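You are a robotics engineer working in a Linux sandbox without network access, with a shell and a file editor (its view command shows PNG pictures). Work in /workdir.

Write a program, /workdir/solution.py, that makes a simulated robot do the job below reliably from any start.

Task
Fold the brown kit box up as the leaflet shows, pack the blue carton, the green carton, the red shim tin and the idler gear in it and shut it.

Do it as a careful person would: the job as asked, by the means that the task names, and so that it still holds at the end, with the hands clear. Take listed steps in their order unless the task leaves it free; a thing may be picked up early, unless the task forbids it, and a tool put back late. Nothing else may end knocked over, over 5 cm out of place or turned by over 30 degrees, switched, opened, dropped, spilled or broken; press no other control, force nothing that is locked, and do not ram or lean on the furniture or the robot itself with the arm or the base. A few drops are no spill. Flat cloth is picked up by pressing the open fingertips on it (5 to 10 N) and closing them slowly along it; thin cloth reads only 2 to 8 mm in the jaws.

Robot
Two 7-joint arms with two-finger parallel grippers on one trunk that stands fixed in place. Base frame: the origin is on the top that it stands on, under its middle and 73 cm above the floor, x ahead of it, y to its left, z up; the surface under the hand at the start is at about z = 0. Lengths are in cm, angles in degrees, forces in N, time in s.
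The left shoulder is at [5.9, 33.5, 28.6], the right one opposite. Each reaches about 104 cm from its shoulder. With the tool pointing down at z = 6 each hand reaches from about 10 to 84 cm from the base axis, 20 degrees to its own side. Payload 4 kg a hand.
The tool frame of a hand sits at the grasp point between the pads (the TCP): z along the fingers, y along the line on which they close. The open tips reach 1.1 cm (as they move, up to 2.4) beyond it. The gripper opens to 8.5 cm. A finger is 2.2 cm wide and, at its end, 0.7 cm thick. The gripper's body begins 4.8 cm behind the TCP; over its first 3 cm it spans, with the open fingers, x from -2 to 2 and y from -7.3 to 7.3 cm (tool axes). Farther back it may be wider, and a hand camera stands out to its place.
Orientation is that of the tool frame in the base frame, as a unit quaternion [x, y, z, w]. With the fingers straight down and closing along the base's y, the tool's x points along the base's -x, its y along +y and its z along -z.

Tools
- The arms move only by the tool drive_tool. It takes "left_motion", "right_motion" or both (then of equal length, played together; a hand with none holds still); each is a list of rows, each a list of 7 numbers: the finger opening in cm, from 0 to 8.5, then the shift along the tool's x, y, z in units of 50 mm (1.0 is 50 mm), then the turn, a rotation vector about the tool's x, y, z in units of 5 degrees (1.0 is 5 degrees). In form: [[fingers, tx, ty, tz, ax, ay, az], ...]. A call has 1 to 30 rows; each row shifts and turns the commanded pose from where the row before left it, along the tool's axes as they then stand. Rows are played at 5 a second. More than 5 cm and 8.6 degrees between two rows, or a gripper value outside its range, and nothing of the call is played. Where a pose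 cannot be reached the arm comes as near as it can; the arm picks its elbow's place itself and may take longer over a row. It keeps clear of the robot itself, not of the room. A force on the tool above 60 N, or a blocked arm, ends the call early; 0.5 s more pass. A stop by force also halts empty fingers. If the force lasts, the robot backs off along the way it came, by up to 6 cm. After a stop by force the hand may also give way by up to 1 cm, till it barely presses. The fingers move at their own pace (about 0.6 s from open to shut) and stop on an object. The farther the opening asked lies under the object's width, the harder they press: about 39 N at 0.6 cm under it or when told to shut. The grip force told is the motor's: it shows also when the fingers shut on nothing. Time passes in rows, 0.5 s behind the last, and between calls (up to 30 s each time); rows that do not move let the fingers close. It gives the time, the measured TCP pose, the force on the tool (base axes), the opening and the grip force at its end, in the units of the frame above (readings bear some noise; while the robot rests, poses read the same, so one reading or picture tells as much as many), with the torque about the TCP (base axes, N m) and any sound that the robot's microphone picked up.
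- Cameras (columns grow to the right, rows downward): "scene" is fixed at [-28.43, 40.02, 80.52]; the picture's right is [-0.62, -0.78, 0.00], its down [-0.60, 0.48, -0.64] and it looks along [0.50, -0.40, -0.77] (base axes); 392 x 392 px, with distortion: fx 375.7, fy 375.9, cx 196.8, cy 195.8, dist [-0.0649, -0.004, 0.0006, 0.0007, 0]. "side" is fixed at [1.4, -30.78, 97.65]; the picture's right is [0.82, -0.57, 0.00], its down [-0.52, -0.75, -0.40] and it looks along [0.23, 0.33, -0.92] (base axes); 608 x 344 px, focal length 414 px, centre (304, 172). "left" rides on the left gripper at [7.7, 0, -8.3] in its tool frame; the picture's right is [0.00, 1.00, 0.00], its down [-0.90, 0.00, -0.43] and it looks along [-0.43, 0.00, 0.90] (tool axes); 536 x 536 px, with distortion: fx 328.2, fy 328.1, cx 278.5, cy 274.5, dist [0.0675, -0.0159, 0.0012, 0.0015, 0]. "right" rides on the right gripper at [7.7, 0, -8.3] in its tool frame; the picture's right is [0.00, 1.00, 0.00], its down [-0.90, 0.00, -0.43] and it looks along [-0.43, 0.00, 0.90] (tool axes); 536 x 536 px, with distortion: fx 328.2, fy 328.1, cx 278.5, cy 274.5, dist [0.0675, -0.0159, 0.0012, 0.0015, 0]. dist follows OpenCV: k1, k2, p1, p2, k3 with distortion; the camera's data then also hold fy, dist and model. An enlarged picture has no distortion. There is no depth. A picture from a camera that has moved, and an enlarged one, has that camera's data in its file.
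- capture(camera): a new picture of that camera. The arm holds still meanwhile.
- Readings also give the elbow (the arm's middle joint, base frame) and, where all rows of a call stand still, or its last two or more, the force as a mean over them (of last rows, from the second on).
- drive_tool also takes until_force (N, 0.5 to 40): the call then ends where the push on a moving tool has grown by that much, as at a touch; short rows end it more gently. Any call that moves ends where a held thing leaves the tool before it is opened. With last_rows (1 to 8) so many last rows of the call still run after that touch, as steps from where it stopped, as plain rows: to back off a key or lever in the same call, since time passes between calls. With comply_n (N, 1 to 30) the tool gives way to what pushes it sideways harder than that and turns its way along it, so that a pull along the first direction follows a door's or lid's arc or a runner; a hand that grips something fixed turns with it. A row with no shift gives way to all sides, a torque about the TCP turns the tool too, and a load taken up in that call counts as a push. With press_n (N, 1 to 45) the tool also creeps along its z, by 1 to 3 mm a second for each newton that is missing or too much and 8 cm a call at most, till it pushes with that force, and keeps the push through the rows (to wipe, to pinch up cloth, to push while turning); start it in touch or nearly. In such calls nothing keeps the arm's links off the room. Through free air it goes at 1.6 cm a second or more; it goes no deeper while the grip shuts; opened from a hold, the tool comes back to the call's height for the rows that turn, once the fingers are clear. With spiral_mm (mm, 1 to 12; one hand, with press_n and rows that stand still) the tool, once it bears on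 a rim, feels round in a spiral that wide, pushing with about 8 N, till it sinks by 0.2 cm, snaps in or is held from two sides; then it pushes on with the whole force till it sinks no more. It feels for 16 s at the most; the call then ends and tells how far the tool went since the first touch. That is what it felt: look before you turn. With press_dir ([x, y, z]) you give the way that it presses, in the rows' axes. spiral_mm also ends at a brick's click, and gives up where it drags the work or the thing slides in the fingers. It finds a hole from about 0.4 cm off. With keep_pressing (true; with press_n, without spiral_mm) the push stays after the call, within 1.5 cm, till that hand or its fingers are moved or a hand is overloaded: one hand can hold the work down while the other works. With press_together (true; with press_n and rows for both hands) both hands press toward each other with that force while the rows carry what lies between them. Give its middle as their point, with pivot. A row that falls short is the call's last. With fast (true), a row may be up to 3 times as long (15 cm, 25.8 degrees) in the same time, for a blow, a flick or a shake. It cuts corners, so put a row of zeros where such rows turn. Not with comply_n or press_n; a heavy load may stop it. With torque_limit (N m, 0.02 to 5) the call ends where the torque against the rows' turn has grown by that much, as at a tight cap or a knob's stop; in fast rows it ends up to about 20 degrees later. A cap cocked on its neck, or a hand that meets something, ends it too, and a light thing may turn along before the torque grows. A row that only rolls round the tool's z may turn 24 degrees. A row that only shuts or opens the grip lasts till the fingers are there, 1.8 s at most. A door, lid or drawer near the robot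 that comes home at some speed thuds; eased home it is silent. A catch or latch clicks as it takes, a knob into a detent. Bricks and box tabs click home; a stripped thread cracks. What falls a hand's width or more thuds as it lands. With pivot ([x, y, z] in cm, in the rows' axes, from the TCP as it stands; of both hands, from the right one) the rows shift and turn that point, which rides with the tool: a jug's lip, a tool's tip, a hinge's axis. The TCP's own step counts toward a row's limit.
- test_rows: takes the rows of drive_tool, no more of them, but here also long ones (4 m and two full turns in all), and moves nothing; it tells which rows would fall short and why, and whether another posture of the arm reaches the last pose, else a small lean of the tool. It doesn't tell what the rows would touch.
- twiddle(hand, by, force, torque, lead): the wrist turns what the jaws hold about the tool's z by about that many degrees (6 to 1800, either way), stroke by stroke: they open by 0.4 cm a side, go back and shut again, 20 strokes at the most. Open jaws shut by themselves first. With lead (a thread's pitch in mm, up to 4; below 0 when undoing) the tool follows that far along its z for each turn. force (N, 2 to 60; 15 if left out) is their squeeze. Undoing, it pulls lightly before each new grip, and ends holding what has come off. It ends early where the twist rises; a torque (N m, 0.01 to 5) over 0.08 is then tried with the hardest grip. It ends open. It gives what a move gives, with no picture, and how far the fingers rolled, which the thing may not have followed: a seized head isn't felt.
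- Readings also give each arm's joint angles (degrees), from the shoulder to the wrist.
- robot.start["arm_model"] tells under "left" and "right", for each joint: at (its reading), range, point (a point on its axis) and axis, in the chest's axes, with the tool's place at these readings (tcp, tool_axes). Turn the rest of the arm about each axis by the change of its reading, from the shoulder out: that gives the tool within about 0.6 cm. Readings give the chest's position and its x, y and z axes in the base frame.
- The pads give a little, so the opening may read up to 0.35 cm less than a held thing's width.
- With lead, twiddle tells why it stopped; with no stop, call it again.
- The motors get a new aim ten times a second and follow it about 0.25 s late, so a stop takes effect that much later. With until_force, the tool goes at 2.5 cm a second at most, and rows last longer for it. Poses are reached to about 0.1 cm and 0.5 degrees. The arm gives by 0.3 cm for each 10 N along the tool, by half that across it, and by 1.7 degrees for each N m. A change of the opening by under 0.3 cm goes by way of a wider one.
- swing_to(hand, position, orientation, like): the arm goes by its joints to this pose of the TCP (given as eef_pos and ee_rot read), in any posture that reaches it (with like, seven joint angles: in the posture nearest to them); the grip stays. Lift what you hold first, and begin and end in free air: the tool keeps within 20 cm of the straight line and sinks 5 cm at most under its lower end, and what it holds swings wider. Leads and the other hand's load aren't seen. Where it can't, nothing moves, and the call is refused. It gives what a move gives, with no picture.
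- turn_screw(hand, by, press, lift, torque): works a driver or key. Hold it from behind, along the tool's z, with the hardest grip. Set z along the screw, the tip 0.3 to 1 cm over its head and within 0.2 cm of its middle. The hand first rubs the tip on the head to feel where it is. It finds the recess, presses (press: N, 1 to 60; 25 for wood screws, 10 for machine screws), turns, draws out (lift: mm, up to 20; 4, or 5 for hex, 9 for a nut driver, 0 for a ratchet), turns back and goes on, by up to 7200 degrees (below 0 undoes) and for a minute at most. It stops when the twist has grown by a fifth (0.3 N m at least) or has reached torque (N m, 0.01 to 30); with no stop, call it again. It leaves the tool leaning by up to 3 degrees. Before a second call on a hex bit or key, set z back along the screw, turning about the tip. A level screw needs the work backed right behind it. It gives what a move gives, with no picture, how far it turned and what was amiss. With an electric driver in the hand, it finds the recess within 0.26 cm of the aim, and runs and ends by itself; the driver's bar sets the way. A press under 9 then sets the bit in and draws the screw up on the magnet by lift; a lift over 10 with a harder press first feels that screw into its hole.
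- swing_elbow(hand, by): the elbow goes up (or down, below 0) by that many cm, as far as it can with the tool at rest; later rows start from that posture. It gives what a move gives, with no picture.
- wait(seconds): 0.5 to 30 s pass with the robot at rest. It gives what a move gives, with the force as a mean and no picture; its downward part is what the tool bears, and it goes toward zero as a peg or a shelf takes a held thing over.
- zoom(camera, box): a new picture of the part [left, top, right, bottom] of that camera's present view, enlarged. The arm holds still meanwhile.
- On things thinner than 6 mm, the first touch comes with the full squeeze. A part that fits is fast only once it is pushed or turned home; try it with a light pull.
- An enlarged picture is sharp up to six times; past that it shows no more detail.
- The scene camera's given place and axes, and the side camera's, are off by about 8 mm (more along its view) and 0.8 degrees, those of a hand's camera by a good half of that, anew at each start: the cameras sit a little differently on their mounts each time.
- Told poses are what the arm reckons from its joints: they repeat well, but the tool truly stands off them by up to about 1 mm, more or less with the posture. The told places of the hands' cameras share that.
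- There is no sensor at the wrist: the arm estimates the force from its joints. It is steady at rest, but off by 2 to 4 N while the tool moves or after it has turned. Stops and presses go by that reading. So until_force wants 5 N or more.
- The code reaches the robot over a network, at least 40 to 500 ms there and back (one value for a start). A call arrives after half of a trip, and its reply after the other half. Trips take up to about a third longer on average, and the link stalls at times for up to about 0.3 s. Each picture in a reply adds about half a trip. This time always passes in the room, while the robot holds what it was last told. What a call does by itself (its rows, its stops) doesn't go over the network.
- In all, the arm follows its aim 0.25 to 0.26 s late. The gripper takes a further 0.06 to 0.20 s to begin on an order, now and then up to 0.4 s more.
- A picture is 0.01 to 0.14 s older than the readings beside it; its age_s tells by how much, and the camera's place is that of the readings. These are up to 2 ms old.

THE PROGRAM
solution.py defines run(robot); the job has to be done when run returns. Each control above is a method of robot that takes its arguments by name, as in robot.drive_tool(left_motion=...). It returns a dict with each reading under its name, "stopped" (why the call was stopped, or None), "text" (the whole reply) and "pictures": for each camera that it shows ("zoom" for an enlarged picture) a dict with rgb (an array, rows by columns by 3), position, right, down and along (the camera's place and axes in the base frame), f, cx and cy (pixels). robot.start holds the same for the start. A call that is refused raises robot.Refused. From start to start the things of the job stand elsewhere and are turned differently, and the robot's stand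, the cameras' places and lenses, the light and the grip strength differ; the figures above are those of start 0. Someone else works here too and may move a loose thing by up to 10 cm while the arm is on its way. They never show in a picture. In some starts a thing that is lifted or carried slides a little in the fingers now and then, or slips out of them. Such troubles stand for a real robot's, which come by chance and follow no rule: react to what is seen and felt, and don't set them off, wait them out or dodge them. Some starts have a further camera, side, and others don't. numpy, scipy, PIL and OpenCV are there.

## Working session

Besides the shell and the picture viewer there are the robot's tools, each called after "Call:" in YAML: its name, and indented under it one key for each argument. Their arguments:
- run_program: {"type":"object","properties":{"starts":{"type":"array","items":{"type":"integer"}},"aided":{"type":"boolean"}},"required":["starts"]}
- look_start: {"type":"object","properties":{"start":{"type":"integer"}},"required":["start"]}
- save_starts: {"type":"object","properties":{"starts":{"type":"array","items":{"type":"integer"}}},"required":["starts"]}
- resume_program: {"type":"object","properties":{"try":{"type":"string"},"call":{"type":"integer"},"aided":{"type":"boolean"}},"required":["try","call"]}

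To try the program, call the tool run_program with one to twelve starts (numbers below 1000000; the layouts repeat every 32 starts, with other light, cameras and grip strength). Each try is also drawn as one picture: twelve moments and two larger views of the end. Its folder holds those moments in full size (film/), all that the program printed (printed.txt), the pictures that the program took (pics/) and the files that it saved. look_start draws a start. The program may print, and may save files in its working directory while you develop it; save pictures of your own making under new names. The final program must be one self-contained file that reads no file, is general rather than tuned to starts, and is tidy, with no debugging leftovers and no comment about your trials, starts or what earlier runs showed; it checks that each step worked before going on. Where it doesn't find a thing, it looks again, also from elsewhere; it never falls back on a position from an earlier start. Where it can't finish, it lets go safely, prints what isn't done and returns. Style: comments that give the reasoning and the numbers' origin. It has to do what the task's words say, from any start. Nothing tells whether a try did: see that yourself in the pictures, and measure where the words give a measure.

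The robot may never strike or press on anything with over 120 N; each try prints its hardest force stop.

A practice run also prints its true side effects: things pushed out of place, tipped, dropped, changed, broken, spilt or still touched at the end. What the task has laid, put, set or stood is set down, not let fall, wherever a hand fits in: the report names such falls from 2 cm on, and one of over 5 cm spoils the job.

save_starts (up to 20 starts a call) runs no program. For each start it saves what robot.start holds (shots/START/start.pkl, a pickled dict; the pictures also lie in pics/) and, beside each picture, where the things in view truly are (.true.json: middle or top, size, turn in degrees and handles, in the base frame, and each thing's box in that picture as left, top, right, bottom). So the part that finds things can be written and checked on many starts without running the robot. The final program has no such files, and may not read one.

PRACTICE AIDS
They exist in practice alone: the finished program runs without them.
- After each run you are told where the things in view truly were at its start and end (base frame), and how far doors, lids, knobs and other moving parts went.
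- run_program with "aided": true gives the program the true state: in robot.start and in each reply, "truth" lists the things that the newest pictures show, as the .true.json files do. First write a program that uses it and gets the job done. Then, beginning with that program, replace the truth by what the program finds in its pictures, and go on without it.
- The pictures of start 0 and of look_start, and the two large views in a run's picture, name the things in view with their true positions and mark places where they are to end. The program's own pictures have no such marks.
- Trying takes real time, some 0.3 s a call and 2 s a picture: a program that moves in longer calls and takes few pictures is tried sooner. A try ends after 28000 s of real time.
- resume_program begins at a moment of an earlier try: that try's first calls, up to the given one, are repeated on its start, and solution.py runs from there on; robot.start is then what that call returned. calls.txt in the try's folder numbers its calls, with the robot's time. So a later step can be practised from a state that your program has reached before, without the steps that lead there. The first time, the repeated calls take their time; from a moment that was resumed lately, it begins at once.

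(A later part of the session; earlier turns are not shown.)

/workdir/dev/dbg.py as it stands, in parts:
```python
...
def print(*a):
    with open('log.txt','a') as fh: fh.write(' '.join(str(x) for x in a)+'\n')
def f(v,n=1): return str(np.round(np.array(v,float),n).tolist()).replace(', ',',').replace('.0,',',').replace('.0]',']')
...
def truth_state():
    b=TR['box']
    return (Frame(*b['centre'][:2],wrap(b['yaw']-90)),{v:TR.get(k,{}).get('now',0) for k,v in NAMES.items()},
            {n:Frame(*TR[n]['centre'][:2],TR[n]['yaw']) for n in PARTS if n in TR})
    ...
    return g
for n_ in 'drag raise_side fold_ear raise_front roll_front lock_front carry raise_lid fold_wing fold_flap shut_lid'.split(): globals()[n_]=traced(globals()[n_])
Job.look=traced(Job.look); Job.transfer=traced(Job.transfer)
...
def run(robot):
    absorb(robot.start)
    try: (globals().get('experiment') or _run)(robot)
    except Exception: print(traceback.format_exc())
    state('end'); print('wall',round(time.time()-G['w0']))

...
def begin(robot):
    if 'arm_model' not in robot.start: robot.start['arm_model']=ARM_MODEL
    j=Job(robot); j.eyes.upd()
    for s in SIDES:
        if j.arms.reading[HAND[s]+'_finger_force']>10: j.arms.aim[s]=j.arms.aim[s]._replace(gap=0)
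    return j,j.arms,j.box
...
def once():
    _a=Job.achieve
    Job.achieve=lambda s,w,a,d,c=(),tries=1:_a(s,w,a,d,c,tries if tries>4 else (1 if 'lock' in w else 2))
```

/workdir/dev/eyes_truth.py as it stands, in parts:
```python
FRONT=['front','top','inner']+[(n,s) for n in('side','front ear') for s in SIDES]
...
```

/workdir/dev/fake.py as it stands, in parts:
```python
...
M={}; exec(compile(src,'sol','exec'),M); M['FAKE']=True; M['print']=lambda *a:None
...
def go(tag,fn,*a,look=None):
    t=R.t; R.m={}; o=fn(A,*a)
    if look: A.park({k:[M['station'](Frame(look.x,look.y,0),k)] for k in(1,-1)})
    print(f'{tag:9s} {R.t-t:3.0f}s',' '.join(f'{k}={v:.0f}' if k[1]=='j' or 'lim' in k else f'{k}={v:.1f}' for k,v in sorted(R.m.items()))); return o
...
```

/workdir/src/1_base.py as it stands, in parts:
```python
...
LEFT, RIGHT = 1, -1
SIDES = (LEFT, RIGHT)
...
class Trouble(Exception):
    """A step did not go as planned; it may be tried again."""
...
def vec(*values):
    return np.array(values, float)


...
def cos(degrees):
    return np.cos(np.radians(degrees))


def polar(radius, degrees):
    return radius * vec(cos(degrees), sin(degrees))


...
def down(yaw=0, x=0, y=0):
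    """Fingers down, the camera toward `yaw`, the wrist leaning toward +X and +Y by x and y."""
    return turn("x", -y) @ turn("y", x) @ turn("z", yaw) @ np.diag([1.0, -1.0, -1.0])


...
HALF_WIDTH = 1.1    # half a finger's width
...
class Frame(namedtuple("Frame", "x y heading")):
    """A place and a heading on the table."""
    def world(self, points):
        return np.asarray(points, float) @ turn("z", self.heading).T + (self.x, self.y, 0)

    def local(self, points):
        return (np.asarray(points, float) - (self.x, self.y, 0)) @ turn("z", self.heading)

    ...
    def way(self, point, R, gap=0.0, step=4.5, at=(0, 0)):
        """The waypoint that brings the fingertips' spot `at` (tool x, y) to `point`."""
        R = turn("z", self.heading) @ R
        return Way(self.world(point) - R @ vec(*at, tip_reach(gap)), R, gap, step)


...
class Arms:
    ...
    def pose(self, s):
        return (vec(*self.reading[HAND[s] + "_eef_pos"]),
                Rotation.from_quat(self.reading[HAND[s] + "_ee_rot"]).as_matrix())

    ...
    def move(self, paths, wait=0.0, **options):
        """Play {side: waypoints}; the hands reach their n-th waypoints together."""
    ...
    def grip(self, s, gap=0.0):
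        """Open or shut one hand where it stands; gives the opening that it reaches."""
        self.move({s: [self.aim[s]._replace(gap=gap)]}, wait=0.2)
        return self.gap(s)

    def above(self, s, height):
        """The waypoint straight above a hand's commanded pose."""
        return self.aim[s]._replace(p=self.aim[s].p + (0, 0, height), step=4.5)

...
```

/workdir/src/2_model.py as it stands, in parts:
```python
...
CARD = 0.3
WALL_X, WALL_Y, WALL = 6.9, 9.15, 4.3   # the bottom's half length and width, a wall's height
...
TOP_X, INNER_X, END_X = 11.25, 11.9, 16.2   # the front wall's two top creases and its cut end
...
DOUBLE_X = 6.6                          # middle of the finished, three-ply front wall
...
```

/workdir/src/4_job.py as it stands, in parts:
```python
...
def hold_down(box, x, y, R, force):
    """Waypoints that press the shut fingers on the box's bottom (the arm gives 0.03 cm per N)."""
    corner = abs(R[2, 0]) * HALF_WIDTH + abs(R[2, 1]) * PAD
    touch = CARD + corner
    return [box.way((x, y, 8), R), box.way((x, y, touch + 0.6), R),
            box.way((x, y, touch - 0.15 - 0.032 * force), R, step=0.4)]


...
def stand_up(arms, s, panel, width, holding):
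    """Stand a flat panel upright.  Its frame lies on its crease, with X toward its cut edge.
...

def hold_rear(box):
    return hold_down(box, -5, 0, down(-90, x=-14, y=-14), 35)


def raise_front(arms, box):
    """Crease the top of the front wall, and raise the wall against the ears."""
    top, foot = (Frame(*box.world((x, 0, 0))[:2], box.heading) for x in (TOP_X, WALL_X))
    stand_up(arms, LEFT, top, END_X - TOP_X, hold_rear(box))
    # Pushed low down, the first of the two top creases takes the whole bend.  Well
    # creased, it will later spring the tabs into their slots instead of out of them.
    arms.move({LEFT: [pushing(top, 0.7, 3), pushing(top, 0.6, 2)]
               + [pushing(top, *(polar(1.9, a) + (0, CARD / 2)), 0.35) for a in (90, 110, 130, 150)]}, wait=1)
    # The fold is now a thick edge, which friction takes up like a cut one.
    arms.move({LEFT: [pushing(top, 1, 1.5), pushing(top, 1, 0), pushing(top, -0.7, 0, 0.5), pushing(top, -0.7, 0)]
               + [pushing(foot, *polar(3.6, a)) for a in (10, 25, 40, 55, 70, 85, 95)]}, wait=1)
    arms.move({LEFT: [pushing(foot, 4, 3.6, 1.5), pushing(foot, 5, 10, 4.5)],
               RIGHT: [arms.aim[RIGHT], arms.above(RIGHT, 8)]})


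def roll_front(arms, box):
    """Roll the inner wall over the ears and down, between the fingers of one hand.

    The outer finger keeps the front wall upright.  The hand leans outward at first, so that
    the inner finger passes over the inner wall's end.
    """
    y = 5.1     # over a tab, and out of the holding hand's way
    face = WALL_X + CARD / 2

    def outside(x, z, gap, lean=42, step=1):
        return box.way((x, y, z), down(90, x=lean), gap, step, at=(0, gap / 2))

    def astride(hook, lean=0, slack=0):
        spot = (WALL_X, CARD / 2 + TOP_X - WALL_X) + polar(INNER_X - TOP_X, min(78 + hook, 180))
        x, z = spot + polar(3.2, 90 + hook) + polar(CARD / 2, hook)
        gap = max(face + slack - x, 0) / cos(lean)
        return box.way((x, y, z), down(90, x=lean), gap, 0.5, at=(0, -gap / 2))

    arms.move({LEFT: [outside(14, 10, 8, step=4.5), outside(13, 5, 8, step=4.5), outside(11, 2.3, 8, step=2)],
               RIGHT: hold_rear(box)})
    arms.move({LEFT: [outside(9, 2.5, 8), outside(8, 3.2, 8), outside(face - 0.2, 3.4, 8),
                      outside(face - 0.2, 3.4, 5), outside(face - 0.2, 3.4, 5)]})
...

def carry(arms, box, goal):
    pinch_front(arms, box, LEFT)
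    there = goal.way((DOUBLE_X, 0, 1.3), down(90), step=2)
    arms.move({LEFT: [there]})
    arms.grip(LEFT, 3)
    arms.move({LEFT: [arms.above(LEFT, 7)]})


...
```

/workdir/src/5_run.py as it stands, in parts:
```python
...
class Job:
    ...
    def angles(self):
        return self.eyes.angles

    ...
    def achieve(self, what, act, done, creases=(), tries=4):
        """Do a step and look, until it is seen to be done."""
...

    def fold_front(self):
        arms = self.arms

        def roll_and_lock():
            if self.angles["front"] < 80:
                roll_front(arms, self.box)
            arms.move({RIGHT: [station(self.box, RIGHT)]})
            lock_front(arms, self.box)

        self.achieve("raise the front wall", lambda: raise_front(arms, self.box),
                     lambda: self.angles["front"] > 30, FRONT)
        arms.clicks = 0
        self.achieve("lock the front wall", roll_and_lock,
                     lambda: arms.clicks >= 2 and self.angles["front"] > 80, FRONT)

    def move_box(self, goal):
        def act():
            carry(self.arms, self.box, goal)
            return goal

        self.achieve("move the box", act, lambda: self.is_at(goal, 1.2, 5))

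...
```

```bash
cd /workdir && ls runs/043_start16 runs/043_start16/* | head -60; f=$(find runs/043_start16 -name "solution*.py"); echo $f; [ -n "$f" ] && awk '/^def roll_front/,/^def pinch_front/' $f; cat dev/roll_ok.py; cat dev/fake.py
```

```text
runs/043_start16/calls.txt
runs/043_start16/film.png
runs/043_start16/k01_survey.pkl
runs/043_start16/k02_first.pkl
runs/043_start16/k03_look.pkl
runs/043_start16/k04_look.pkl
runs/043_start16/k05_look.pkl
runs/043_start16/k06_look.pkl
runs/043_start16/k07_look.pkl
runs/043_start16/k08_look.pkl
runs/043_start16/k09_look.pkl
runs/043_start16/k10_look.pkl
runs/043_start16/k11_look.pkl
runs/043_start16/k12_look.pkl
runs/043_start16/k13_look.pkl
runs/043_start16/k14_look.pkl
runs/043_start16/k15_look.pkl
runs/043_start16/k16_look.pkl
runs/043_start16/k17_pin_red.pkl
runs/043_start16/k18_look.pkl
runs/043_start16/k19_pin_green.pkl
runs/043_start16/k20_look.pkl
runs/043_start16/k21_pin_idler.pkl
runs/043_start16/k22_look.pkl
runs/043_start16/k23_pin_blue.pkl
runs/043_start16/k24_look.pkl
runs/043_start16/k25_look.pkl
runs/043_start16/log.txt
runs/043_start16/printed.txt
runs/043_start16/solution.py

runs/043_start16:
calls.txt
film
film.png
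k01_survey.pkl
k02_first.pkl
k03_look.pkl
k04_look.pkl
k05_look.pkl
k06_look.pkl
k07_look.pkl
k08_look.pkl
k09_look.pkl
k10_look.pkl
k11_look.pkl
k12_look.pkl
k13_look.pkl
k14_look.pkl
k15_look.pkl
k16_look.pkl
k17_pin_red.pkl
k18_look.pkl
k19_pin_green.pkl
k20_look.pkl
k21_pin_idler.pkl
k22_look.pkl
k23_pin_blue.pkl
k24_look.pkl
k25_look.pkl
runs/043_start16/solution.py
def roll_front(arms, box):
    """Raise the front wall and roll its inner wall over the ears, down to the bottom."""
    def tip(x, z, edge, step=0.7):
        return box.way((x, 0, z), down(), step=step, at=(edge * HALF_WIDTH, 0))

    def on_inner_wall(wall, hook, r):
        """The spot r down the inner wall's back, for the wall's angle and the hook's own."""
        top = (WALL_X, CARD / 2) + polar(TOP_X - WALL_X, wall)
        top += polar(INNER_X - TOP_X, wall + min(hook - 12, 90))
        return top + polar(r, wall + hook) + polar(CARD / 2, wall + hook - 90)

    stand_up(arms, LEFT, Frame(*box.world((TOP_X, 0, 0))[:2], box.heading), END_X - TOP_X,
             hold_down(box, -5.3, 0, down(-90, x=-14, y=-14), 38))
    # The top creases give first and make a hook, which, pushed from behind, takes the
    # wall up and passes over the ears.
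    arms.move({LEFT: [tip(*on_inner_wall(*angles, 3.1), -1) for angles in
                      ((10, 90), (30, 88), (50, 86), (70, 83), (85, 80), (90, 80))]})
    # Rolling the hook down also draws the ears and the sides square.
    arms.move({LEFT: [tip(*on_inner_wall(90, a, 3.2), 1) for a in (88, 105, 120, 135, 150)]})
    # The tabs now scrape on the bottom.  Pushed low down they yield at about 26 N, which
    # takes an aim 2 cm beyond the wall; they then stay wedged near their slots.
    push = [tip(x, z, 1, 0.4) for x, z in ((4.3, 0.8), (5.4, 1), (6, 1.1), (8.4, 1.1))]
    arms.move({LEFT: push}, wait=0.6)
    arms.move({LEFT: [tip(5, 1.1, 1, 1.5), tip(5, 8, 1, 4.5)],
               RIGHT: [arms.aim[RIGHT], arms.above(RIGHT, 8)]})


def pinch_front(arms, box, s, y=0.0, lean=0.0):
def main(b):
    B=Box(b); s=1
    W=lambda x,z,l=0,o=-1.1:B.w([x,0,z],lean(x=l),0,(o,0,2.39))
    free(b,-1); H=lean(x=-22,y=-20,yaw=-90)
    mv2(b,s,[W(17.5,6),W(17.5,.5)],[B.w([-3.5,0,5],H),B.w([-3.5,0,1.4],H)])
    mv(b,-s,[B.w([-3.5,0,0],H)],step=.4); rep(b,B,'held')
    for p in ((15,1.5),(13.5,2.5),(12,3.5),(11,4)):
        mv(b,s,[W(*p)],step=.7); rep(b,B,p,s)
    for fw,th in((10,100),(30,95),(50,90),(70,85),(85,82),(90,82)):
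        mv(b,s,[W(*chain(fw,th,3.7)[1])],step=.7); rep(b,B,f'{fw},{th}',s)
    snap(b,B.c+[5,0,3],24)
    for fw,th in((90,88),(90,105),(90,120),(90,135),(90,150),(90,165),(90,180),(90,190)):
        mv(b,s,[W(*chain(fw,th,3.2)[1],0,1.1)],step=.7); rep(b,B,f'{fw},{th}',s)
    snap(b,B.c+[5,0,3],24)
    mv(b,s,[W(5,1.5,0,1.1)],step=.7); rep(b,B,'back',s);snap(b,B.c+[5,0,3],24)
"""offline kinematic check: python3 dev/fake.py START"""
import sys,os,pickle,json,glob,numpy as np
from scipy.spatial.transform import Rotation as Rot
os.makedirs('/tmp/fk',exist_ok=True); os.chdir('/tmp/fk')
src=''.join(open('/workdir/'+p).read() for p in('src/1_base.py','src/2_model.py','dev/eyes_truth.py','src/4_job.py','src/5_run.py','dev/dbg.py'))
M={}; exec(compile(src,'sol','exec'),M); M['FAKE']=True; M['print']=lambda *a:None
st=pickle.load(open('/workdir/shots/31/start.pkl','rb')); Frame=M['Frame']; H=M['HAND']
def body(p,R,g):
    w=5.2+g*.13
    S=[(0,s*(g/2+.6),1.6,.8) for s in(1,-1)]+[(0,s*(g/2+1.6),-2.5,1.6) for s in(1,-1)]+[(0,s*w,-6.3,1.4) for s in(1,-1)]+[(0,0,z,3.9) for z in(-9,-13,-18,-24)]+[(0,0,-31,5)]+[(-3.6,s,z,1.8) for s in(1,-1) for z in(-7.5,-10.5)]+[(7.7,0,-8.6,2),(7,0,-13.5,3)]
    S=np.array(S); return S[:,:3]@R.T+p,S[:,3]
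class Fake:
    class Refused(Exception): pass
    def __init__(s):
        s.start=st; s.ch={k:M['Chain'](st,H[k]) for k in(1,-1)}; s.q={k:np.array(st[H[k]+'_joint angles']) for k in(1,-1)}
        s.P={k:list(s.ch[k].forward(s.q[k])[:2])+[8.5] for k in(1,-1)}; s.t=0; s.m={}; s.fake_gap=.9
    def rd(s):
        r={'stopped':None,'text':'','t':s.t}
        for k in(1,-1):
            p,R,g=s.P[k]; r.update({H[k]+'_eef_pos':p.tolist(),H[k]+'_ee_rot':Rot.from_matrix(R).as_quat().tolist(),H[k]+'_finger_gap':g,H[k]+'_joint angles':s.q[k].tolist()})
        return r
    def lo(s,n,v): s.m[n]=min(s.m.get(n,999),v)
    def drive_tool(s,left_motion=None,right_motion=None,**kw):
        n=len(left_motion or right_motion); s.t+=n*.2+.65
        for i in range(n):
            for k,m in((1,left_motion),(-1,right_motion)):
                if not m: continue
                r=np.array(m[i]); assert np.linalg.norm(r[1:4])<=1 and np.linalg.norm(r[4:])*5<=8.6 and 0<=r[0]<=8.5
                p,R,_=s.P[k]; s.P[k]=[p+R@r[1:4]*5,R@Rot.from_rotvec(np.radians(r[4:]*5)).as_matrix(),r[0]]
                for _ in range(6):
                    p,R,pt,ax=s.ch[k].forward(s.q[k]); e=np.r_[(s.P[k][0]-p)/31,Rot.from_matrix(s.P[k][1]@R.T).as_rotvec()]
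                    J=np.r_[np.cross(ax,p-pt).T/31,ax.T]; s.q[k]=s.q[k]+.7*np.degrees(J.T@np.linalg.solve(J@J.T+1e-3*np.eye(6),e))
                h=H[k][0]; q=s.q[k]; s.lo(h+'d',np.linalg.norm(pt[5]-pt[1])); s.lo(h+'j6',q[5]); s.lo(h+'j2',q[1]); s.lo(h+'lim',min(175-abs(q[[0,2,4,6]]).max(),117-abs(q[5])))
            (a,ra),(b,rb)=body(*s.P[1]),body(*s.P[-1]); s.lo('hh',(np.linalg.norm(a[:,None]-b,axis=2)-ra[:,None]-rb).min())
            c=np.r_[a,b]; rc=np.r_[ra,rb]
            s.lo('pole',min((np.hypot(c[:,0],c[:,1])-2-rc).min(),(np.linalg.norm(np.maximum(abs(c-[0,0,5.5])-[7,4,5.5],0),axis=1)-rc).min()))
            s.lo('leaf',np.hypot(np.maximum(-.8*(c[:,0]-43.3)+.6*c[:,2],0),np.maximum(abs(c[:,1])-31,0)).__sub__(rc).min())
        return s.rd()
    def swing_to(s,hand,position,orientation,like):
        k=1 if hand=='left' else -1; s.q[k]=np.array(like); s.P[k][:2]=np.array(position),Rot.from_quat(orientation).as_matrix(); s.t+=2.5; s.m['swing']=s.m.get('swing',0)+1; return s.rd()
R=Fake(); A=M['Arms'](R)
import inspect
def gap(s):
    n=[x.function for x in inspect.stack(0)[1:4]]
    return .9 if 'pinch_front' in n else .66 if n[0]=='fold_wing' else .3
A.gap=gap
def go(tag,fn,*a,look=None):
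    t=R.t; R.m={}; o=fn(A,*a)
    if look: A.park({k:[M['station'](Frame(look.x,look.y,0),k)] for k in(1,-1)})
    print(f'{tag:9s} {R.t-t:3.0f}s',' '.join(f'{k}={v:.0f}' if k[1]=='j' or 'lim' in k else f'{k}={v:.1f}' for k,v in sorted(R.m.items()))); return o
F,L,W,P=[M[k+'_PLACE'] for k in('FLAT','LID','WING','PACK')]
for k in(1,-1): A.swing(k,M['station'](F,k))
go('drag',M['drag'],Frame(17.2,3.5,-36),F,look=F)
b=Frame(15.1,-2.5,164)
for g in M['strokes'](b): go('turn',M['drag'],b,g,look=F); b=g
for k in(1,-1): go('side',M['raise_side'],F,k,look=F)
for k in(1,-1): go('ear',M['fold_ear'],F,k,1,look=F)
go('front',M['raise_front'],F,look=F); go('roll',M['roll_front'],F); A.move({-1:[M['station'](F,-1)]}); go('lock',M['lock_front'],F,look=F); go('carry',M['carry'],F,L,look=L)
for k in(1,-1): go('bear',M['fold_ear'],L,k,-1,look=L)
go('lid',M['raise_lid'],L,dict(back=0,lid=0,flap=0)); go('wing',M['fold_wing'],W,1); go('over',M['hand_over'],W); go('wing',M['fold_wing'],W,-1); go('flap',M['fold_flap'],W,look=P)
go('shut',M['shut_lid'],P,dict(back=40,lid=0,flap=45),look=P); print(R.t)
```

```bash
cd /workdir && cp src/4_job.py dev/4_job_045.py && python3 - <<'E'
import re
s=open('src/4_job.py').read()
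a=s.index('def hold_rear'); b=s.index('def carry')
new='''def hold_rear(box):
    return hold_down(box, -5.2, 0, down(-90, x=-14, y=-14), 38)


def on_inner_wall(wall, hook, r):
    """(X, z) of the spot r down the inner wall's back, for the front wall's angle and the hook's."""
    top = (WALL_X, CARD / 2) + polar(TOP_X - WALL_X, wall)
    top += polar(INNER_X - TOP_X, wall + min(hook - 12, 90))
    return top + polar(r, wall + hook) + polar(CARD / 2, wall + hook - 90)


def roll_front(arms, box):
    """Raise the front wall and roll its inner wall over the ears, down to the bottom."""
    def tip(x, z, edge, step=0.7):
        return box.way((x, 0, z), down(), step=step, at=(edge * HALF_WIDTH, 0))

    stand_up(arms, LEFT, Frame(*box.world((TOP_X, 0, 0))[:2], box.heading), END_X - TOP_X, hold_rear(box))
    # The top creases give first and make a hook, which, pushed from behind, takes the
    # wall up and passes over the ears.
    arms.move({LEFT: [tip(*on_inner_wall(*angles, 3.1), -1) for angles in
                      ((10, 90), (30, 88), (50, 86), (70, 83), (85, 80), (90, 80))]})
    # Rolling the hook down also draws the ears and the sides square.
    arms.move({LEFT: [tip(*on_inner_wall(90, a, 3.2), 1) for a in (88, 105, 120, 135, 150)]})
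    # The tabs now scrape on the bottom.  Pushed low down they yield at about 26 N, which
    # takes an aim 2 cm beyond the wall; mostly they then catch in their slots.
    push = [tip(x, z, 1, 0.4) for x, z in ((4.3, 0.8), (5.4, 1), (6, 1.1), (8.4, 1.1))]
    arms.move({LEFT: push}, wait=0.6)
    arms.move({LEFT: [tip(5, 1.1, 1, 1.5), tip(5, 8, 1, 4.5)],
               RIGHT: [arms.aim[RIGHT], arms.above(RIGHT, 8)]})


TAB_Y = 5.1


def catch_front(arms, box):
    """Gather a front wall that has sprung open again between the fingers of the left hand.

    The outer finger sets the wall upright.  The hand leans outward at first, so that the
    inner finger passes over the inner wall's end.
    """
    face = WALL_X + CARD / 2

    def outside(x, z, gap=8, step=1):
        return box.way((x, TAB_Y, z), down(90, x=40), gap, step, at=(0, gap / 2))

    def astride(x, z, lean=0):
        gap = (face - 0.2 - x) / cos(lean)
        return box.way((x, TAB_Y, z), down(90, x=lean), gap, 0.5, at=(0, -gap / 2))

    arms.move({LEFT: [outside(14, 10, step=4.5), outside(13, 5, step=4.5), outside(11, 2.3, step=2)],
               RIGHT: hold_rear(box)})
    arms.move({LEFT: [outside(9, 2.5), outside(8, 3.2)] + [outside(face - 0.2, 3.4, gap) for gap in (8, 5, 5)]})
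    arms.move({LEFT: [astride(*on_inner_wall(90, hook, r), lean) for hook, r, lean in
                      ((70, 3.2, 35), (90, 3.2, 19), (110, 3.3, 0), (130, 3.5, 0), (150, 3.7, 0))]})
    # The inner wall rides up as its tabs pass over the bottom; the hand must not hold it down.
    arms.move({LEFT: [astride(5.3, 1.3), box.way((DOUBLE_X, TAB_Y, 1.5), down(90), 0.9)]})


def pinch_front(arms, box, s, y=0.0, lean=0.0):
    """Take the box by its three-ply front wall."""
    arms.move({s: [box.way((DOUBLE_X, y, z), down(s * 90, y=lean), 5) for z in (9, 1.3)]})
    squeeze_front(arms, s)


def squeeze_front(arms, s):
    if not 2 * CARD < arms.grip(s) < 4 * CARD:
        raise Trouble("the front wall is not rolled over the ears")


def lock_front(arms, box, sprung):
    """One hand squeezes the front wall, which brings the tabs over their slots; the other presses them home."""
    def over(z, step=4.5):
        return box.way((DOUBLE_X, -3.5, z), down(-90, y=-22), step=step, at=(HALF_WIDTH, 0))

    if sprung:
        catch_front(arms, box)
        squeeze_front(arms, LEFT)
        arms.move({RIGHT: [arms.above(RIGHT, 8)]})
    else:
        pinch_front(arms, box, LEFT, TAB_Y)
    # The wall's top is 4.75 high; aiming 1.1 cm lower presses with some 35 N.
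    arms.move({RIGHT: [over(9), over(5.6), over(3.65, 0.3)]})
    arms.grip(LEFT, 0.8)
    arms.grip(LEFT, 3)
    arms.move({s: [arms.above(s, 8)] for s in SIDES})


'''
open('src/4_job.py','w').write(s[:a]+new+s[b:])
s=open('src/5_run.py').read()
a=s.index('    def fold_front'); b=s.index('    def move_box')
s=s[:a]+'''    def fold_front(self):
        arms = self.arms
        arms.clicks = 0
        self.achieve("roll the front wall", lambda: roll_front(arms, self.box),
                     lambda: self.angles["front"] > 30, FRONT)
        self.achieve("lock the front wall", lambda: lock_front(arms, self.box, self.angles["front"] < 75),
                     lambda: arms.clicks >= 2 and self.angles["front"] > 75, FRONT)

'''+s[b:]
open('src/5_run.py','w').write(s)
s=open('dev/dbg.py').read().replace('raise_front roll_front','roll_front'); open('dev/dbg.py','w').write(s)
s=open('dev/fake.py').read().replace("go('front',M['raise_front'],F,look=F); go('roll',M['roll_front'],F); A.move({-1:[M['station'](F,-1)]}); go('lock',M['lock_front'],F,look=F)","go('roll',M['roll_front'],F,look=F); go('lock',M['lock_front'],F,1,look=F); go('lock',M['lock_front'],F,0,look=F)").replace("'pinch_front' in n","'squeeze_front' in n"); open('dev/fake.py','w').write(s)
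E
cat > dev/x.py <<'E'
VERBOSE={"roll_front","lock_front"}
once()
def experiment(robot):
    j,arms,box=begin(robot); j.fold_front()
E
./mk truth dev/x.py; python3 dev/fake.py | grep -E "roll|lock"
```

```text
roll       27s hh=-0.2 ld=38.8 leaf=0.6 lj2=11 lj6=26 llim=57 pole=1.8 rd=25.4 rj2=7 rj6=-15 rlim=-2 swing=1.0
lock       23s hh=0.8 ld=35.9 leaf=5.2 lj2=11 lj6=25 llim=28 pole=1.8 rd=25.4 rj2=7 rj6=-15 rlim=1 swing=1.0
lock       12s hh=0.8 ld=36.6 leaf=9.1 lj2=11 lj6=25 llim=50 pole=14.9 rd=30.2 rj2=11 rj6=4 rlim=57
```

Call:
resume_program:
  try: "044_start21"
  call: 46
  aided: true

```text
start 21: the program ran to its end; ended at 150 s after 22 calls; force stops 0; side effects: none; picture: runs/046_start21/film.png
truly, at the start (base frame, cm): brown kit box middle [18.8, -0.8, 0.2], turned 73.0 degrees; blue carton middle [31.4, -21.3, 1.0], turned -91.0 degrees; brown kit box inside top [18.6, -0.7, 0.3], turned 73.0 degrees; green carton middle [26.8, -28.9, 0.9], turned -34.0 degrees; red shim tin middle [29.7, 21.4, 0.9], turned -155.0 degrees; idler gear middle [22.7, 30.9, 0.9], turned 160.0 degrees; brown kit box right front ear middle [31.0, 7.2, 0.2], turned to -0.0 degrees (shut 90.0, open 0.0); brown kit box inner wall middle [32.2, -5.0, 0.2], turned to 0.0 degrees (shut 90.0, open 0.0); brown kit box left front ear middle [24.3, -14.3, 0.2], turned to -0.0 degrees (shut 90.0, open 0.0); brown kit box wall top middle [29.8, -4.2, 0.2], turned to -0.0 degrees (shut 90.0, open 0.0); brown kit box front wall middle [27.5, -3.5, 0.2], turned to -0.0 degrees (shut 90.0, open 0.0); brown kit box right side middle [22.2, 10.0, 0.2], turned to 0.0 degrees (shut 90.0, open 0.0); brown kit box left side middle [15.4, -11.6, 0.2], turned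 to 0.0 degrees (shut 90.0, open 0.0)
truly, at the end (base frame, cm): brown kit box middle [23.9, -0.2, 0.2], turned 86.0 degrees; blue carton middle [31.4, -21.3, 1.0], turned -91.0 degrees; brown kit box inside top [23.7, -0.2, 0.3], turned 86.0 degrees; green carton middle [26.8, -28.9, 0.9], turned -34.0 degrees; red shim tin middle [29.7, 21.4, 0.9], turned -155.0 degrees; idler gear middle [22.7, 30.9, 0.9], turned 160.0 degrees; brown kit box left front ear middle [30.2, -7.2, 2.5], turned to 87.2 degrees (shut 90.0, open 0.0); brown kit box right front ear middle [31.1, 5.9, 2.5], turned to 86.1 degrees (shut 90.0, open 0.0); brown kit box right side middle [24.5, 9.0, 2.3], turned to 86.7 degrees (shut 90.0, open 0.0); brown kit box inner wall middle [31.6, -0.7, 5.4], turned to 39.7 degrees (shut 90.0, open 0.0); brown kit box left side middle [23.3, -9.5, 2.3], turned to 86.8 degrees (shut 90.0, open 0.0); brown kit box wall top middle [33.4, -0.8, 3.9], turned to 54.2 degrees (shut 90.0, open 0.0); brown kit box front wall middle [32.2, -0.7, 1.9], turned to 51.5 degrees (shut 90.0, open 0.0); brown kit box right back ear middle [16.0, 10.9, 2.2], turned to -33.8 degrees (shut 90.0, open 0.0); brown kit box left back ear middle [14.7, -10.3, 2.2], turned to -34.6 degrees (shut 90.0, open 0.0); brown kit box back wall middle [14.8, 0.4, 0.2], turned to 0.0 degrees (shut 90.0, open 0.0)
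truly, parts that move: brown kit box right front ear turns from 90 (shut) to 0 (open) degrees: -0 at the start, -0 to 92.8 on the way, 86.1 at the end; brown kit box inner wall turns from 90 (shut) to 0 (open) degrees: 0 at the start, 0 to 73.2 on the way, 39.7 at the end; brown kit box left front ear turns from 90 (shut) to 0 (open) degrees: -0 at the start, -0 to 92.7 on the way, 87.2 at the end; brown kit box wall top turns from 90 (shut) to 0 (open) degrees: -0 at the start, -0 to 98.4 on the way, 54.2 at the end; brown kit box front wall turns from 90 (shut) to 0 (open) degrees: -0 at the start, -0 to 90.7 on the way, 51.5 at the end; brown kit box right side turns from 90 (shut) to 0 (open) degrees: 0 at the start, 0 to 90.6 on the way, 86.7 at the end; brown kit box left side turns from 90 (shut) to 0 (open) degrees: 0 at the start, 0 to 90.6 on the way, 86.8 at the end; brown kit box right back ear turns from 90 (shut) to 0 (open) degrees: -33.9 at the start, -33.9 to -33.8 on the way, -33.8 at the end
```

```bash
cd /workdir && ./lga 170
```

```text
00:29:48
== 046_start21
#1 t106   . l[17,0.1,0.1]F[18,1,3]g0.0 r[-5.2,-0.1,0.5]F[1,-5,38]g0.0 [22.1,-0.2,-1] s+=87 fe+=86 be+=-34 s-=87 fe-=87 be-=-35
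#2 t111   . l[12.6,-0,3.9]F[10,2,6]g0.0 [22,-0.2,-1] front=9 top=58 inner=22
#3 t114   . l[4.4,0,5.6]F[9,3,6]g0.0 [22,-0.2,-1] front=91 inner=19 fe+=93 fe-=92
#4 t118   . l[3.1,-0,2]F[2,1,8]g0.0 [22,-0.2,-1] top=98 inner=46 s+=91 s-=91
#5 t122   . l[5,0.1,1.2]F[-27,2,15]g0.0 [23.4,-0.1,-3] front=88 top=94 inner=64 fe+=90 fe-=90
#6 t123   . l[3.9,0,8.1]F[5,2,2]g0.0 r[-5.2,-0.1,7.2]F[0,-0,0]g0.0 [23.7,-0.2,-3] front=50 top=54 inner=33 s+=87 fe+=86 s-=87 fe-=87
#9 t126 roll_front [23.7,-0.2,-3] 
#10 t130   . l[7.2,5.1,4]F[4,2,3]g8.0 r[-5.2,-0.1,0.5]F[0,-9,39]g0.0 [23.8,-0.2,-3] 
#11 t133   . l[4.8,5.1,4.9]F[5,2,4]g5.0 [23.7,-0.2,-3] front=89 fe+=90
   STOP 12 stopped in row 12 (left hand): the held thing left the tool; the commanded pose is now the measured one
#12 t136   . l[5.7,5,1.7]F[7,2,7]g3.08 [23.9,-0.2,-4] top=88 inner=54 s+=89 s-=89 fe-=90
#13 t137   . l[5.8,5,1.6]F[7,1,8]g2.72 [23.9,-0.2,-3] top=92 inner=56
#14 t138   . l[6.3,5,1.6]F[-0,2,7]g1.92 [23.9,-0.2,-3] top=89 inner=72
#15 t139   . l[6.3,5,1.6]F[-0,0,7]g1.88 [23.9,-0.2,-3] 
Trouble while trying to lock the front wall: the front wall is not rolled over the ears
#22 t149 lock_front [23.9,-0.2,-4] front=52 top=54 inner=40 s+=87 fe+=86 s-=87 fe-=87
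Traceback (most recent call last):
  File "solution.py", line 1020, in run
    try: (globals().get('experiment') or _run)(robot)
         ~~~~~~~~~~~~~~~~~~~~~~~~~~~~~~~~~~~~~^^^^^^^
  File "solution.py", line 1047, in experiment
    j,arms,box=begin(robot); j.fold_front()
                             ~~~~~~~~~~~~^^
  File "solution.py", line 900, in fold_front
    self.achieve("lock the front wall", lambda: lock_front(arms, self.box, self.angles["front"] < 75),
    ~~~~~~~~~~~~^^^^^^^^^^^^^^^^^^^^^^^^^^^^^^^^^^^^^^^^^^^^^^^^^^^^^^^^^^^^^^^^^^^^^^^^^^^^^^^^^^^^^^
  File "solution.py", line 1043, in <lambda>
    Job.achieve=lambda s,w,a,d,c=(),tries=1:_a(s,w,a,d,c,tries if tries>4 else (1 if 'lock' in w else 2))
                                            ~~^^^^^^^^^^^^^^^^^^^^^^^^^^^^^^^^^^^^^^^^^^^^^^^^^^^^^^^^^^^
  File "solution.py", line 769, in achieve
    raise GiveUp(f"could not {what}")
<run_path>.GiveUp: could not lock the front wall

#22 t149 end [23.9,-0.2,-4] 
wall 82
```

```bash
cd /workdir && python3 - <<'E'
s=open('src/4_job.py').read()
s=s.replace("wall + min(hook - 12, 90))","wall + min(hook - 12, 65))")
a=s.index("    # Rolling the hook down also"); b=s.index("TAB_Y = 5.1")
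s=s[:a]+'''    # Rolling the hook down also draws the ears and the sides square.  The finger rubs toward
    # the fold, which keeps the fold high and the tabs off the bottom for as long as possible.
    arms.move({LEFT: [tip(*on_inner_wall(90, hook, r), 1) for hook, r in
                      ((85, 3.6), (100, 3.6), (115, 3.55), (130, 3.5), (145, 3.4), (160, 3.3))]})
    # To scrape over the bottom the tabs need up to 25 N, which takes an aim 2 cm beyond the
    # wall, and a rising push, or they jam.  A last rub downward drops them into their slots.
    push = [tip(x, z, 1, 0.4) for x, z in ((6, 1.8), (8.2, 2.2), (8.2, 2.2), (7.5, 1.2), (6.3, 0.9))]
    for p in push: arms.move({LEFT: [p]})
    arms.move({LEFT: [tip(5, 1.1, 1, 1.5), tip(5, 8, 1, 4.5)],
               RIGHT: [arms.aim[RIGHT], arms.above(RIGHT, 8)]})


'''+s[b:]
a=s.index("    # The inner wall rides up as"); b=s.index("def pinch_front")
s=s[:a]+'''    # The inner wall must ride up as its tabs pass over the bottom, and both walls stick
    # to their pads, so the hand rocks while it squeezes.
    arms.move({LEFT: [box.way((DOUBLE_X, TAB_Y, 1.5), down(90, x=lean), 0, 0.5) for lean in (-3, -3, 0, 4, 8, 12, 12, 0)]})


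'''+s[b:]
s=s.replace("((70, 3.2, 35), (90, 3.2, 19), (110, 3.3, 0), (130, 3.5, 0), (150, 3.7, 0))","((70, 3.5, 35), (90, 3.8, 19), (110, 3.9, 0), (130, 3.8, 0), (155, 3.6, -3))")
open('src/4_job.py','w').write(s)
E
./mk truth dev/x.py
```

```text
(no output)
```

Call:
resume_program:
  try: "044_start21"
  call: 46
  aided: true

```text
start 21: the program ran to its end; ended at 153 s after 24 calls; force stops 1, the hardest at 60 N; side effects: none; picture: runs/047_start21/film.png
truly, at the start (base frame, cm): brown kit box middle [18.8, -0.8, 0.2], turned 73.0 degrees; blue carton middle [31.4, -21.3, 1.0], turned -91.0 degrees; brown kit box inside top [18.6, -0.7, 0.3], turned 73.0 degrees; green carton middle [26.8, -28.9, 0.9], turned -34.0 degrees; red shim tin middle [29.7, 21.4, 0.9], turned -155.0 degrees; idler gear middle [22.7, 30.9, 0.9], turned 160.0 degrees; brown kit box right front ear middle [31.0, 7.2, 0.2], turned to -0.0 degrees (shut 90.0, open 0.0); brown kit box inner wall middle [32.2, -5.0, 0.2], turned to 0.0 degrees (shut 90.0, open 0.0); brown kit box left front ear middle [24.3, -14.3, 0.2], turned to -0.0 degrees (shut 90.0, open 0.0); brown kit box wall top middle [29.8, -4.2, 0.2], turned to -0.0 degrees (shut 90.0, open 0.0); brown kit box front wall middle [27.5, -3.5, 0.2], turned to -0.0 degrees (shut 90.0, open 0.0); brown kit box right side middle [22.2, 10.0, 0.2], turned to 0.0 degrees (shut 90.0, open 0.0); brown kit box left side middle [15.4, -11.6, 0.2], turned to 0.0 degrees (shut 90.0, open 0.0)
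truly, at the end (base frame, cm): brown kit box middle [23.8, -0.2, 0.2], turned 87.0 degrees; blue carton middle [31.4, -21.3, 1.0], turned -91.0 degrees; brown kit box inside top [23.6, -0.2, 0.3], turned 87.0 degrees; green carton middle [26.8, -28.9, 0.9], turned -34.0 degrees; red shim tin middle [29.7, 21.4, 0.9], turned -155.0 degrees; idler gear middle [22.7, 30.9, 0.9], turned 160.0 degrees; brown kit box left front ear middle [30.2, -7.1, 2.4], turned to 87.3 degrees (shut 90.0, open 0.0); brown kit box right front ear middle [30.8, 6.1, 2.5], turned to 86.2 degrees (shut 90.0, open 0.0); brown kit box right side middle [24.2, 9.1, 2.3], turned to 86.8 degrees (shut 90.0, open 0.0); brown kit box left side middle [23.3, -9.4, 2.3], turned to 86.8 degrees (shut 90.0, open 0.0); brown kit box inner wall middle [31.1, -0.5, 4.7], turned to 59.6 degrees (shut 90.0, open 0.0); brown kit box wall top middle [33.3, -0.6, 3.9], turned to 53.3 degrees (shut 90.0, open 0.0); brown kit box front wall middle [32.0, -0.6, 1.9], turned to 51.6 degrees (shut 90.0, open 0.0); brown kit box right back ear middle [15.7, 10.9, 2.2], turned to -33.8 degrees (shut 90.0, open 0.0); brown kit box left back ear middle [14.7, -10.4, 2.2], turned to -34.6 degrees (shut 90.0, open 0.0); brown kit box back wall middle [14.7, 0.3, 0.2], turned to 0.1 degrees (shut 90.0, open 0.0)
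truly, parts that move: brown kit box right front ear turns from 90 (shut) to 0 (open) degrees: -0 at the start, -0 to 93 on the way, 86.2 at the end; brown kit box inner wall turns from 90 (shut) to 0 (open) degrees: 0 at the start, 0 to 108.2 on the way, 59.6 at the end; brown kit box left front ear turns from 90 (shut) to 0 (open) degrees: -0 at the start, -0 to 92.5 on the way, 87.3 at the end; brown kit box wall top turns from 90 (shut) to 0 (open) degrees: -0 at the start, -0 to 97.6 on the way, 53.3 at the end; brown kit box front wall turns from 90 (shut) to 0 (open) degrees: -0 at the start, -0 to 90.7 on the way, 51.6 at the end; brown kit box right side turns from 90 (shut) to 0 (open) degrees: 0 at the start, 0 to 90.3 on the way, 86.8 at the end; brown kit box left side turns from 90 (shut) to 0 (open) degrees: 0 at the start, 0 to 90.2 on the way, 86.8 at the end; brown kit box right back ear turns from 90 (shut) to 0 (open) degrees: -33.9 at the start, -33.9 to -33.8 on the way, -33.8 at the end
```

```bash
cd /workdir && sed -i 's/cut -c1-${1:-170} $(find $d -name log.txt)/cut -c1-${1:-170} $(find $d -name log.txt) | grep -vE "^(  File|    [ ~^]*$|Traceback)"/' lga && sed -i 's/    except Exception: print(traceback.format_exc())/    except GiveUp as e: print("GIVEUP",e)\n    except Exception: print(traceback.format_exc()[-900:].replace("  File","  file"))/' dev/dbg.py; ./lga 170 | grep -v "^    "
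```

```text
00:32:13
== 047_start21
#1 t106   . l[17,0.1,0.1]F[18,1,3]g0.0 r[-5.2,-0.1,0.5]F[1,-5,38]g0.0 [22.1,-0.2,-1] s+=87 fe+=86 be+=-34 s-=87 fe-=87 be-=-35
#2 t111   . l[12.6,0,3.9]F[10,2,6]g0.0 [22,-0.2,-1] front=9 top=59 inner=20
#3 t114   . l[4.5,-0,5.6]F[9,3,6]g0.0 [22,-0.2,-1] front=91 inner=17 fe+=93 fe-=92
#4 t118   . l[3.5,0,1.6]F[0,1,3]g0.0 [22,-0.2,-1] front=89 top=98 inner=55 s+=90 fe+=90 s-=90 fe-=90
#5 t119   . l[3.9,0.2,1.6]F[-8,3,5]g0.0 [22.1,-0.2,-1] inner=60
   STOP 6 stopped in row 6 (left hand): the force on the tool passed its limit at 60 N (the readings are from after the stop); the
#6 t121   . l[4.7,0.1,2.2]F[4,1,7]g0.0 [23.8,-0.1,-3] top=91 inner=50
Trouble while trying to roll the front wall: stopped in row 6 (left hand): the force on the tool passed its limit at 60 N (the readings are from after the stop); the comm
#12 t129 roll_front [23.8,-0.1,-3] front=50 top=54 inner=31 s+=87 fe+=86 s-=87 fe-=87
#13 t134   . l[7.2,5.2,4]F[4,1,2]g8.0 r[-5.2,0.1,0.5]F[-2,-7,34]g0.0 [23.8,-0.1,-3] 
#14 t136   . l[4.9,5.2,4.8]F[7,1,4]g5.0 [23.8,-0.1,-3] front=88 fe+=89
#15 t140   . l[5.9,5.1,1.8]F[6,2,8]g2.24 [23.8,-0.1,-3] front=91 top=95 inner=60 s+=90 fe+=92 s-=90 fe-=92
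#16 t142   . l[6.3,5.1,1.8]F[1,1,12]g1.44 [23.8,-0.1,-3] front=89 top=76 inner=94 fe+=90 fe-=90
#17 t143   . l[6.3,5.1,1.8]F[1,2,14]g1.44 [23.8,-0.1,-3] 
Trouble while trying to lock the front wall: the front wall is not rolled over the ears
#24 t153 lock_front [23.8,-0.2,-3] front=52 top=53 inner=60 s+=87 fe+=86 s-=87 fe-=87
<run_path>.GiveUp: could not lock the front wall

#24 t153 end [23.8,-0.2,-3] 
wall 73
```

```bash
cd /workdir && cat > dev/x.py <<'E'
def experiment(robot):
    j,arms,box=begin(robot)
    tip=lambda x,z,step=.4: box.way((x,0,z),down(),step=step,at=(HALF_WIDTH,0))
    def go(x,z):
        arms.move({LEFT:[tip(x,z)]},wait=.4); r=arms.reading; b,a,_=truth_state(); p,R=arms.pose(LEFT)
        print((x,z),f(b.local(p+R@vec(1.1,0,2.39))[[0,2]],2),f(r['left_ft_force'],1),f(r['right_ft_force'],0),f(b.x,2),f([a[k] for k in FRONT],1),r.get('heard',''))
    for p in ((3.6,1.6),(3.3,0.9),(4.0,0.8),(4.4,0.8),(4.8,0.9),(5.2,1.05),(5.6,1.2),(6,1.3),(6.4,1.4),(6.8,1.5),(7.2,1.55),(7.6,1.6),(8,1.6),(7.6,1),(7,0.7),(5.5,0.9),(5,1)): go(*p)
E
./mk truth dev/x.py
```

```text
(no output)
```

Call:
resume_program:
  try: "047_start21"
  call: 4
  aided: true

```text
start 21: the program ran to its end; ended at 58 s after 19 calls; force stops 0; side effects: none; picture: runs/048_start21/film.png
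truly, at the start (base frame, cm): brown kit box middle [18.8, -0.8, 0.2], turned 73.0 degrees; blue carton middle [31.4, -21.3, 1.0], turned -91.0 degrees; brown kit box inside top [18.6, -0.7, 0.3], turned 73.0 degrees; green carton middle [26.8, -28.9, 0.9], turned -34.0 degrees; red shim tin middle [29.7, 21.4, 0.9], turned -155.0 degrees; idler gear middle [22.7, 30.9, 0.9], turned 160.0 degrees; brown kit box right front ear middle [31.0, 7.2, 0.2], turned to -0.0 degrees (shut 90.0, open 0.0); brown kit box inner wall middle [32.2, -5.0, 0.2], turned to 0.0 degrees (shut 90.0, open 0.0); brown kit box left front ear middle [24.3, -14.3, 0.2], turned to -0.0 degrees (shut 90.0, open 0.0); brown kit box wall top middle [29.8, -4.2, 0.2], turned to -0.0 degrees (shut 90.0, open 0.0); brown kit box front wall middle [27.5, -3.5, 0.2], turned to -0.0 degrees (shut 90.0, open 0.0); brown kit box right side middle [22.2, 10.0, 0.2], turned to 0.0 degrees (shut 90.0, open 0.0); brown kit box left side middle [15.4, -11.6, 0.2], turned to 0.0 degrees (shut 90.0, open 0.0)
truly, at the end (base frame, cm): brown kit box middle [18.8, -0.8, 0.2], turned 73.0 degrees; blue carton middle [31.4, -21.3, 1.0], turned -91.0 degrees; brown kit box inside top [18.6, -0.7, 0.3], turned 73.0 degrees; green carton middle [26.8, -28.9, 0.9], turned -34.0 degrees; red shim tin middle [29.7, 21.4, 0.9], turned -155.0 degrees; idler gear middle [22.7, 30.9, 0.9], turned 160.0 degrees; brown kit box front wall middle [27.5, -3.5, 0.2], turned to -0.0 degrees (shut 90.0, open 0.0); brown kit box wall top middle [29.8, -4.2, 0.2], turned to -0.0 degrees (shut 90.0, open 0.0); brown kit box inner wall middle [32.2, -5.0, 0.2], turned to 0.0 degrees (shut 90.0, open 0.0); brown kit box left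 side middle [15.4, -11.6, 0.2], turned to 0.0 degrees (shut 90.0, open 0.0); brown kit box right side middle [22.2, 10.0, 0.2], turned to 0.0 degrees (shut 90.0, open 0.0); brown kit box left front ear middle [24.3, -14.3, 0.2], turned to -0.0 degrees (shut 90.0, open 0.0); brown kit box right front ear middle [31.0, 7.2, 0.2], turned to -0.0 degrees (shut 90.0, open 0.0); brown kit box back wall middle [10.1, 1.9, 0.2], turned to -0.0 degrees (shut 90.0, open 0.0); brown kit box left back ear middle [6.8, -8.9, 0.2], turned to 0.0 degrees (shut 90.0, open 0.0); brown kit box right back ear middle [13.5, 12.7, 0.2], turned to 0.0 degrees (shut 90.0, open 0.0)
truly, parts that move: brown kit box right front ear turns from 90 (shut) to 0 (open) degrees: -0 at the start, -0 to -0 on the way, -0 at the end; brown kit box inner wall turns from 90 (shut) to 0 (open) degrees: 0 at the start, 0 to 0 on the way, 0 at the end; brown kit box left front ear turns from 90 (shut) to 0 (open) degrees: -0 at the start, -0 to -0 on the way, -0 at the end; brown kit box wall top turns from 90 (shut) to 0 (open) degrees: -0 at the start, -0 to -0 on the way, -0 at the end; brown kit box front wall turns from 90 (shut) to 0 (open) degrees: -0 at the start, -0 to -0 on the way, -0 at the end; brown kit box right side turns from 90 (shut) to 0 (open) degrees: 0 at the start, 0 to 0 on the way, 0 at the end; brown kit box left side turns from 90 (shut) to 0 (open) degrees: 0 at the start, 0 to 0 on the way, 0 at the end; brown kit box right back ear turns from 90 (shut) to 0 (open) degrees: 0 at the start, 0 to 0 on the way, 0 at the end
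```

```bash
cd /workdir && ./lga 170; head -3 runs/047*/calls.txt | cut -c1-150; tail -2 runs/047*/calls.txt | cut -c1-150
```

```text
00:34:13
== 048_start21
(3.6, 1.6) [3.55,1.62] [5.2,2.2,4.1] [3,1,1] 18.8 [-0,-0,0,0,0,-0,-0] 
(3.3, 0.9) [3.23,0.96] [4.6,1.4,3.4] [3,1,1] 18.8 [-0,-0,0,0,0,-0,-0] 
(4.0, 0.8) [3.97,0.81] [5.3,2.3,3.5] [3,0,1] 18.8 [-0,-0,0,0,0,-0,-0] 
(4.4, 0.8) [4.37,0.81] [5.3,2.1,3.7] [3,0,1] 18.8 [-0,-0,0,0,0,-0,-0] 
(4.8, 0.9) [4.76,0.96] [5.3,2.1,3.6] [3,1,0] 18.8 [-0,-0,0,0,0,-0,-0] 
(5.2, 1.05) [5.2,1.1] [5.1,1.3,3.1] [2,1,0] 18.8 [-0,-0,0,0,0,-0,-0] 
(5.6, 1.2) [5.54,1.24] [5.9,1.7,3] [2,1,0] 18.8 [-0,-0,0,0,0,-0,-0] 
(6, 1.3) [5.92,1.36] [5.5,2.4,3.1] [3,1,0] 18.8 [-0,-0,0,0,0,-0,-0] 
(6.4, 1.4) [6.39,1.5] [5.7,2.2,3.9] [3,1,1] 18.8 [-0,-0,0,0,0,-0,-0] 
(6.8, 1.5) [6.8,1.5] [5.5,0.8,3.3] [3,1,1] 18.8 [-0,-0,0,0,0,-0,-0] 
(7.2, 1.55) [7.16,1.6] [5.3,0.6,3.5] [2,1,1] 18.8 [-0,-0,0,0,0,-0,-0] 
(7.6, 1.6) [7.56,1.6] [5.4,1.5,3.3] [3,1,1] 18.8 [-0,-0,0,0,0,-0,-0] 
(8, 1.6) [7.96,1.63] [5.7,1.3,3.7] [3,1,2] 18.8 [-0,-0,0,0,0,-0,-0] 
(7.6, 1) [7.61,1.01] [6.3,1,4.1] [3,1,2] 18.8 [-0,-0,0,0,0,-0,-0] 
(7, 0.7) [6.94,0.7] [6.1,1.6,3.6] [2,1,1] 18.8 [-0,-0,0,0,0,-0,-0] 
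(5.5, 0.9) [5.49,0.96] [6.7,0.6,4.5] [3,1,1] 18.8 [-0,-0,0,0,0,-0,-0] 
(5, 1) [4.98,1] [7.2,1,3.3] [3,0,1] 18.8 [-0,-0,0,0,0,-0,-0] 
#19 t58 end [18.8,-0.8,-17] 
wall 50
1 8.3 s swing_to
2 16.3 s swing_to
3 16.4 s capture
69 152.7 s capture
70 152.8 s capture
```

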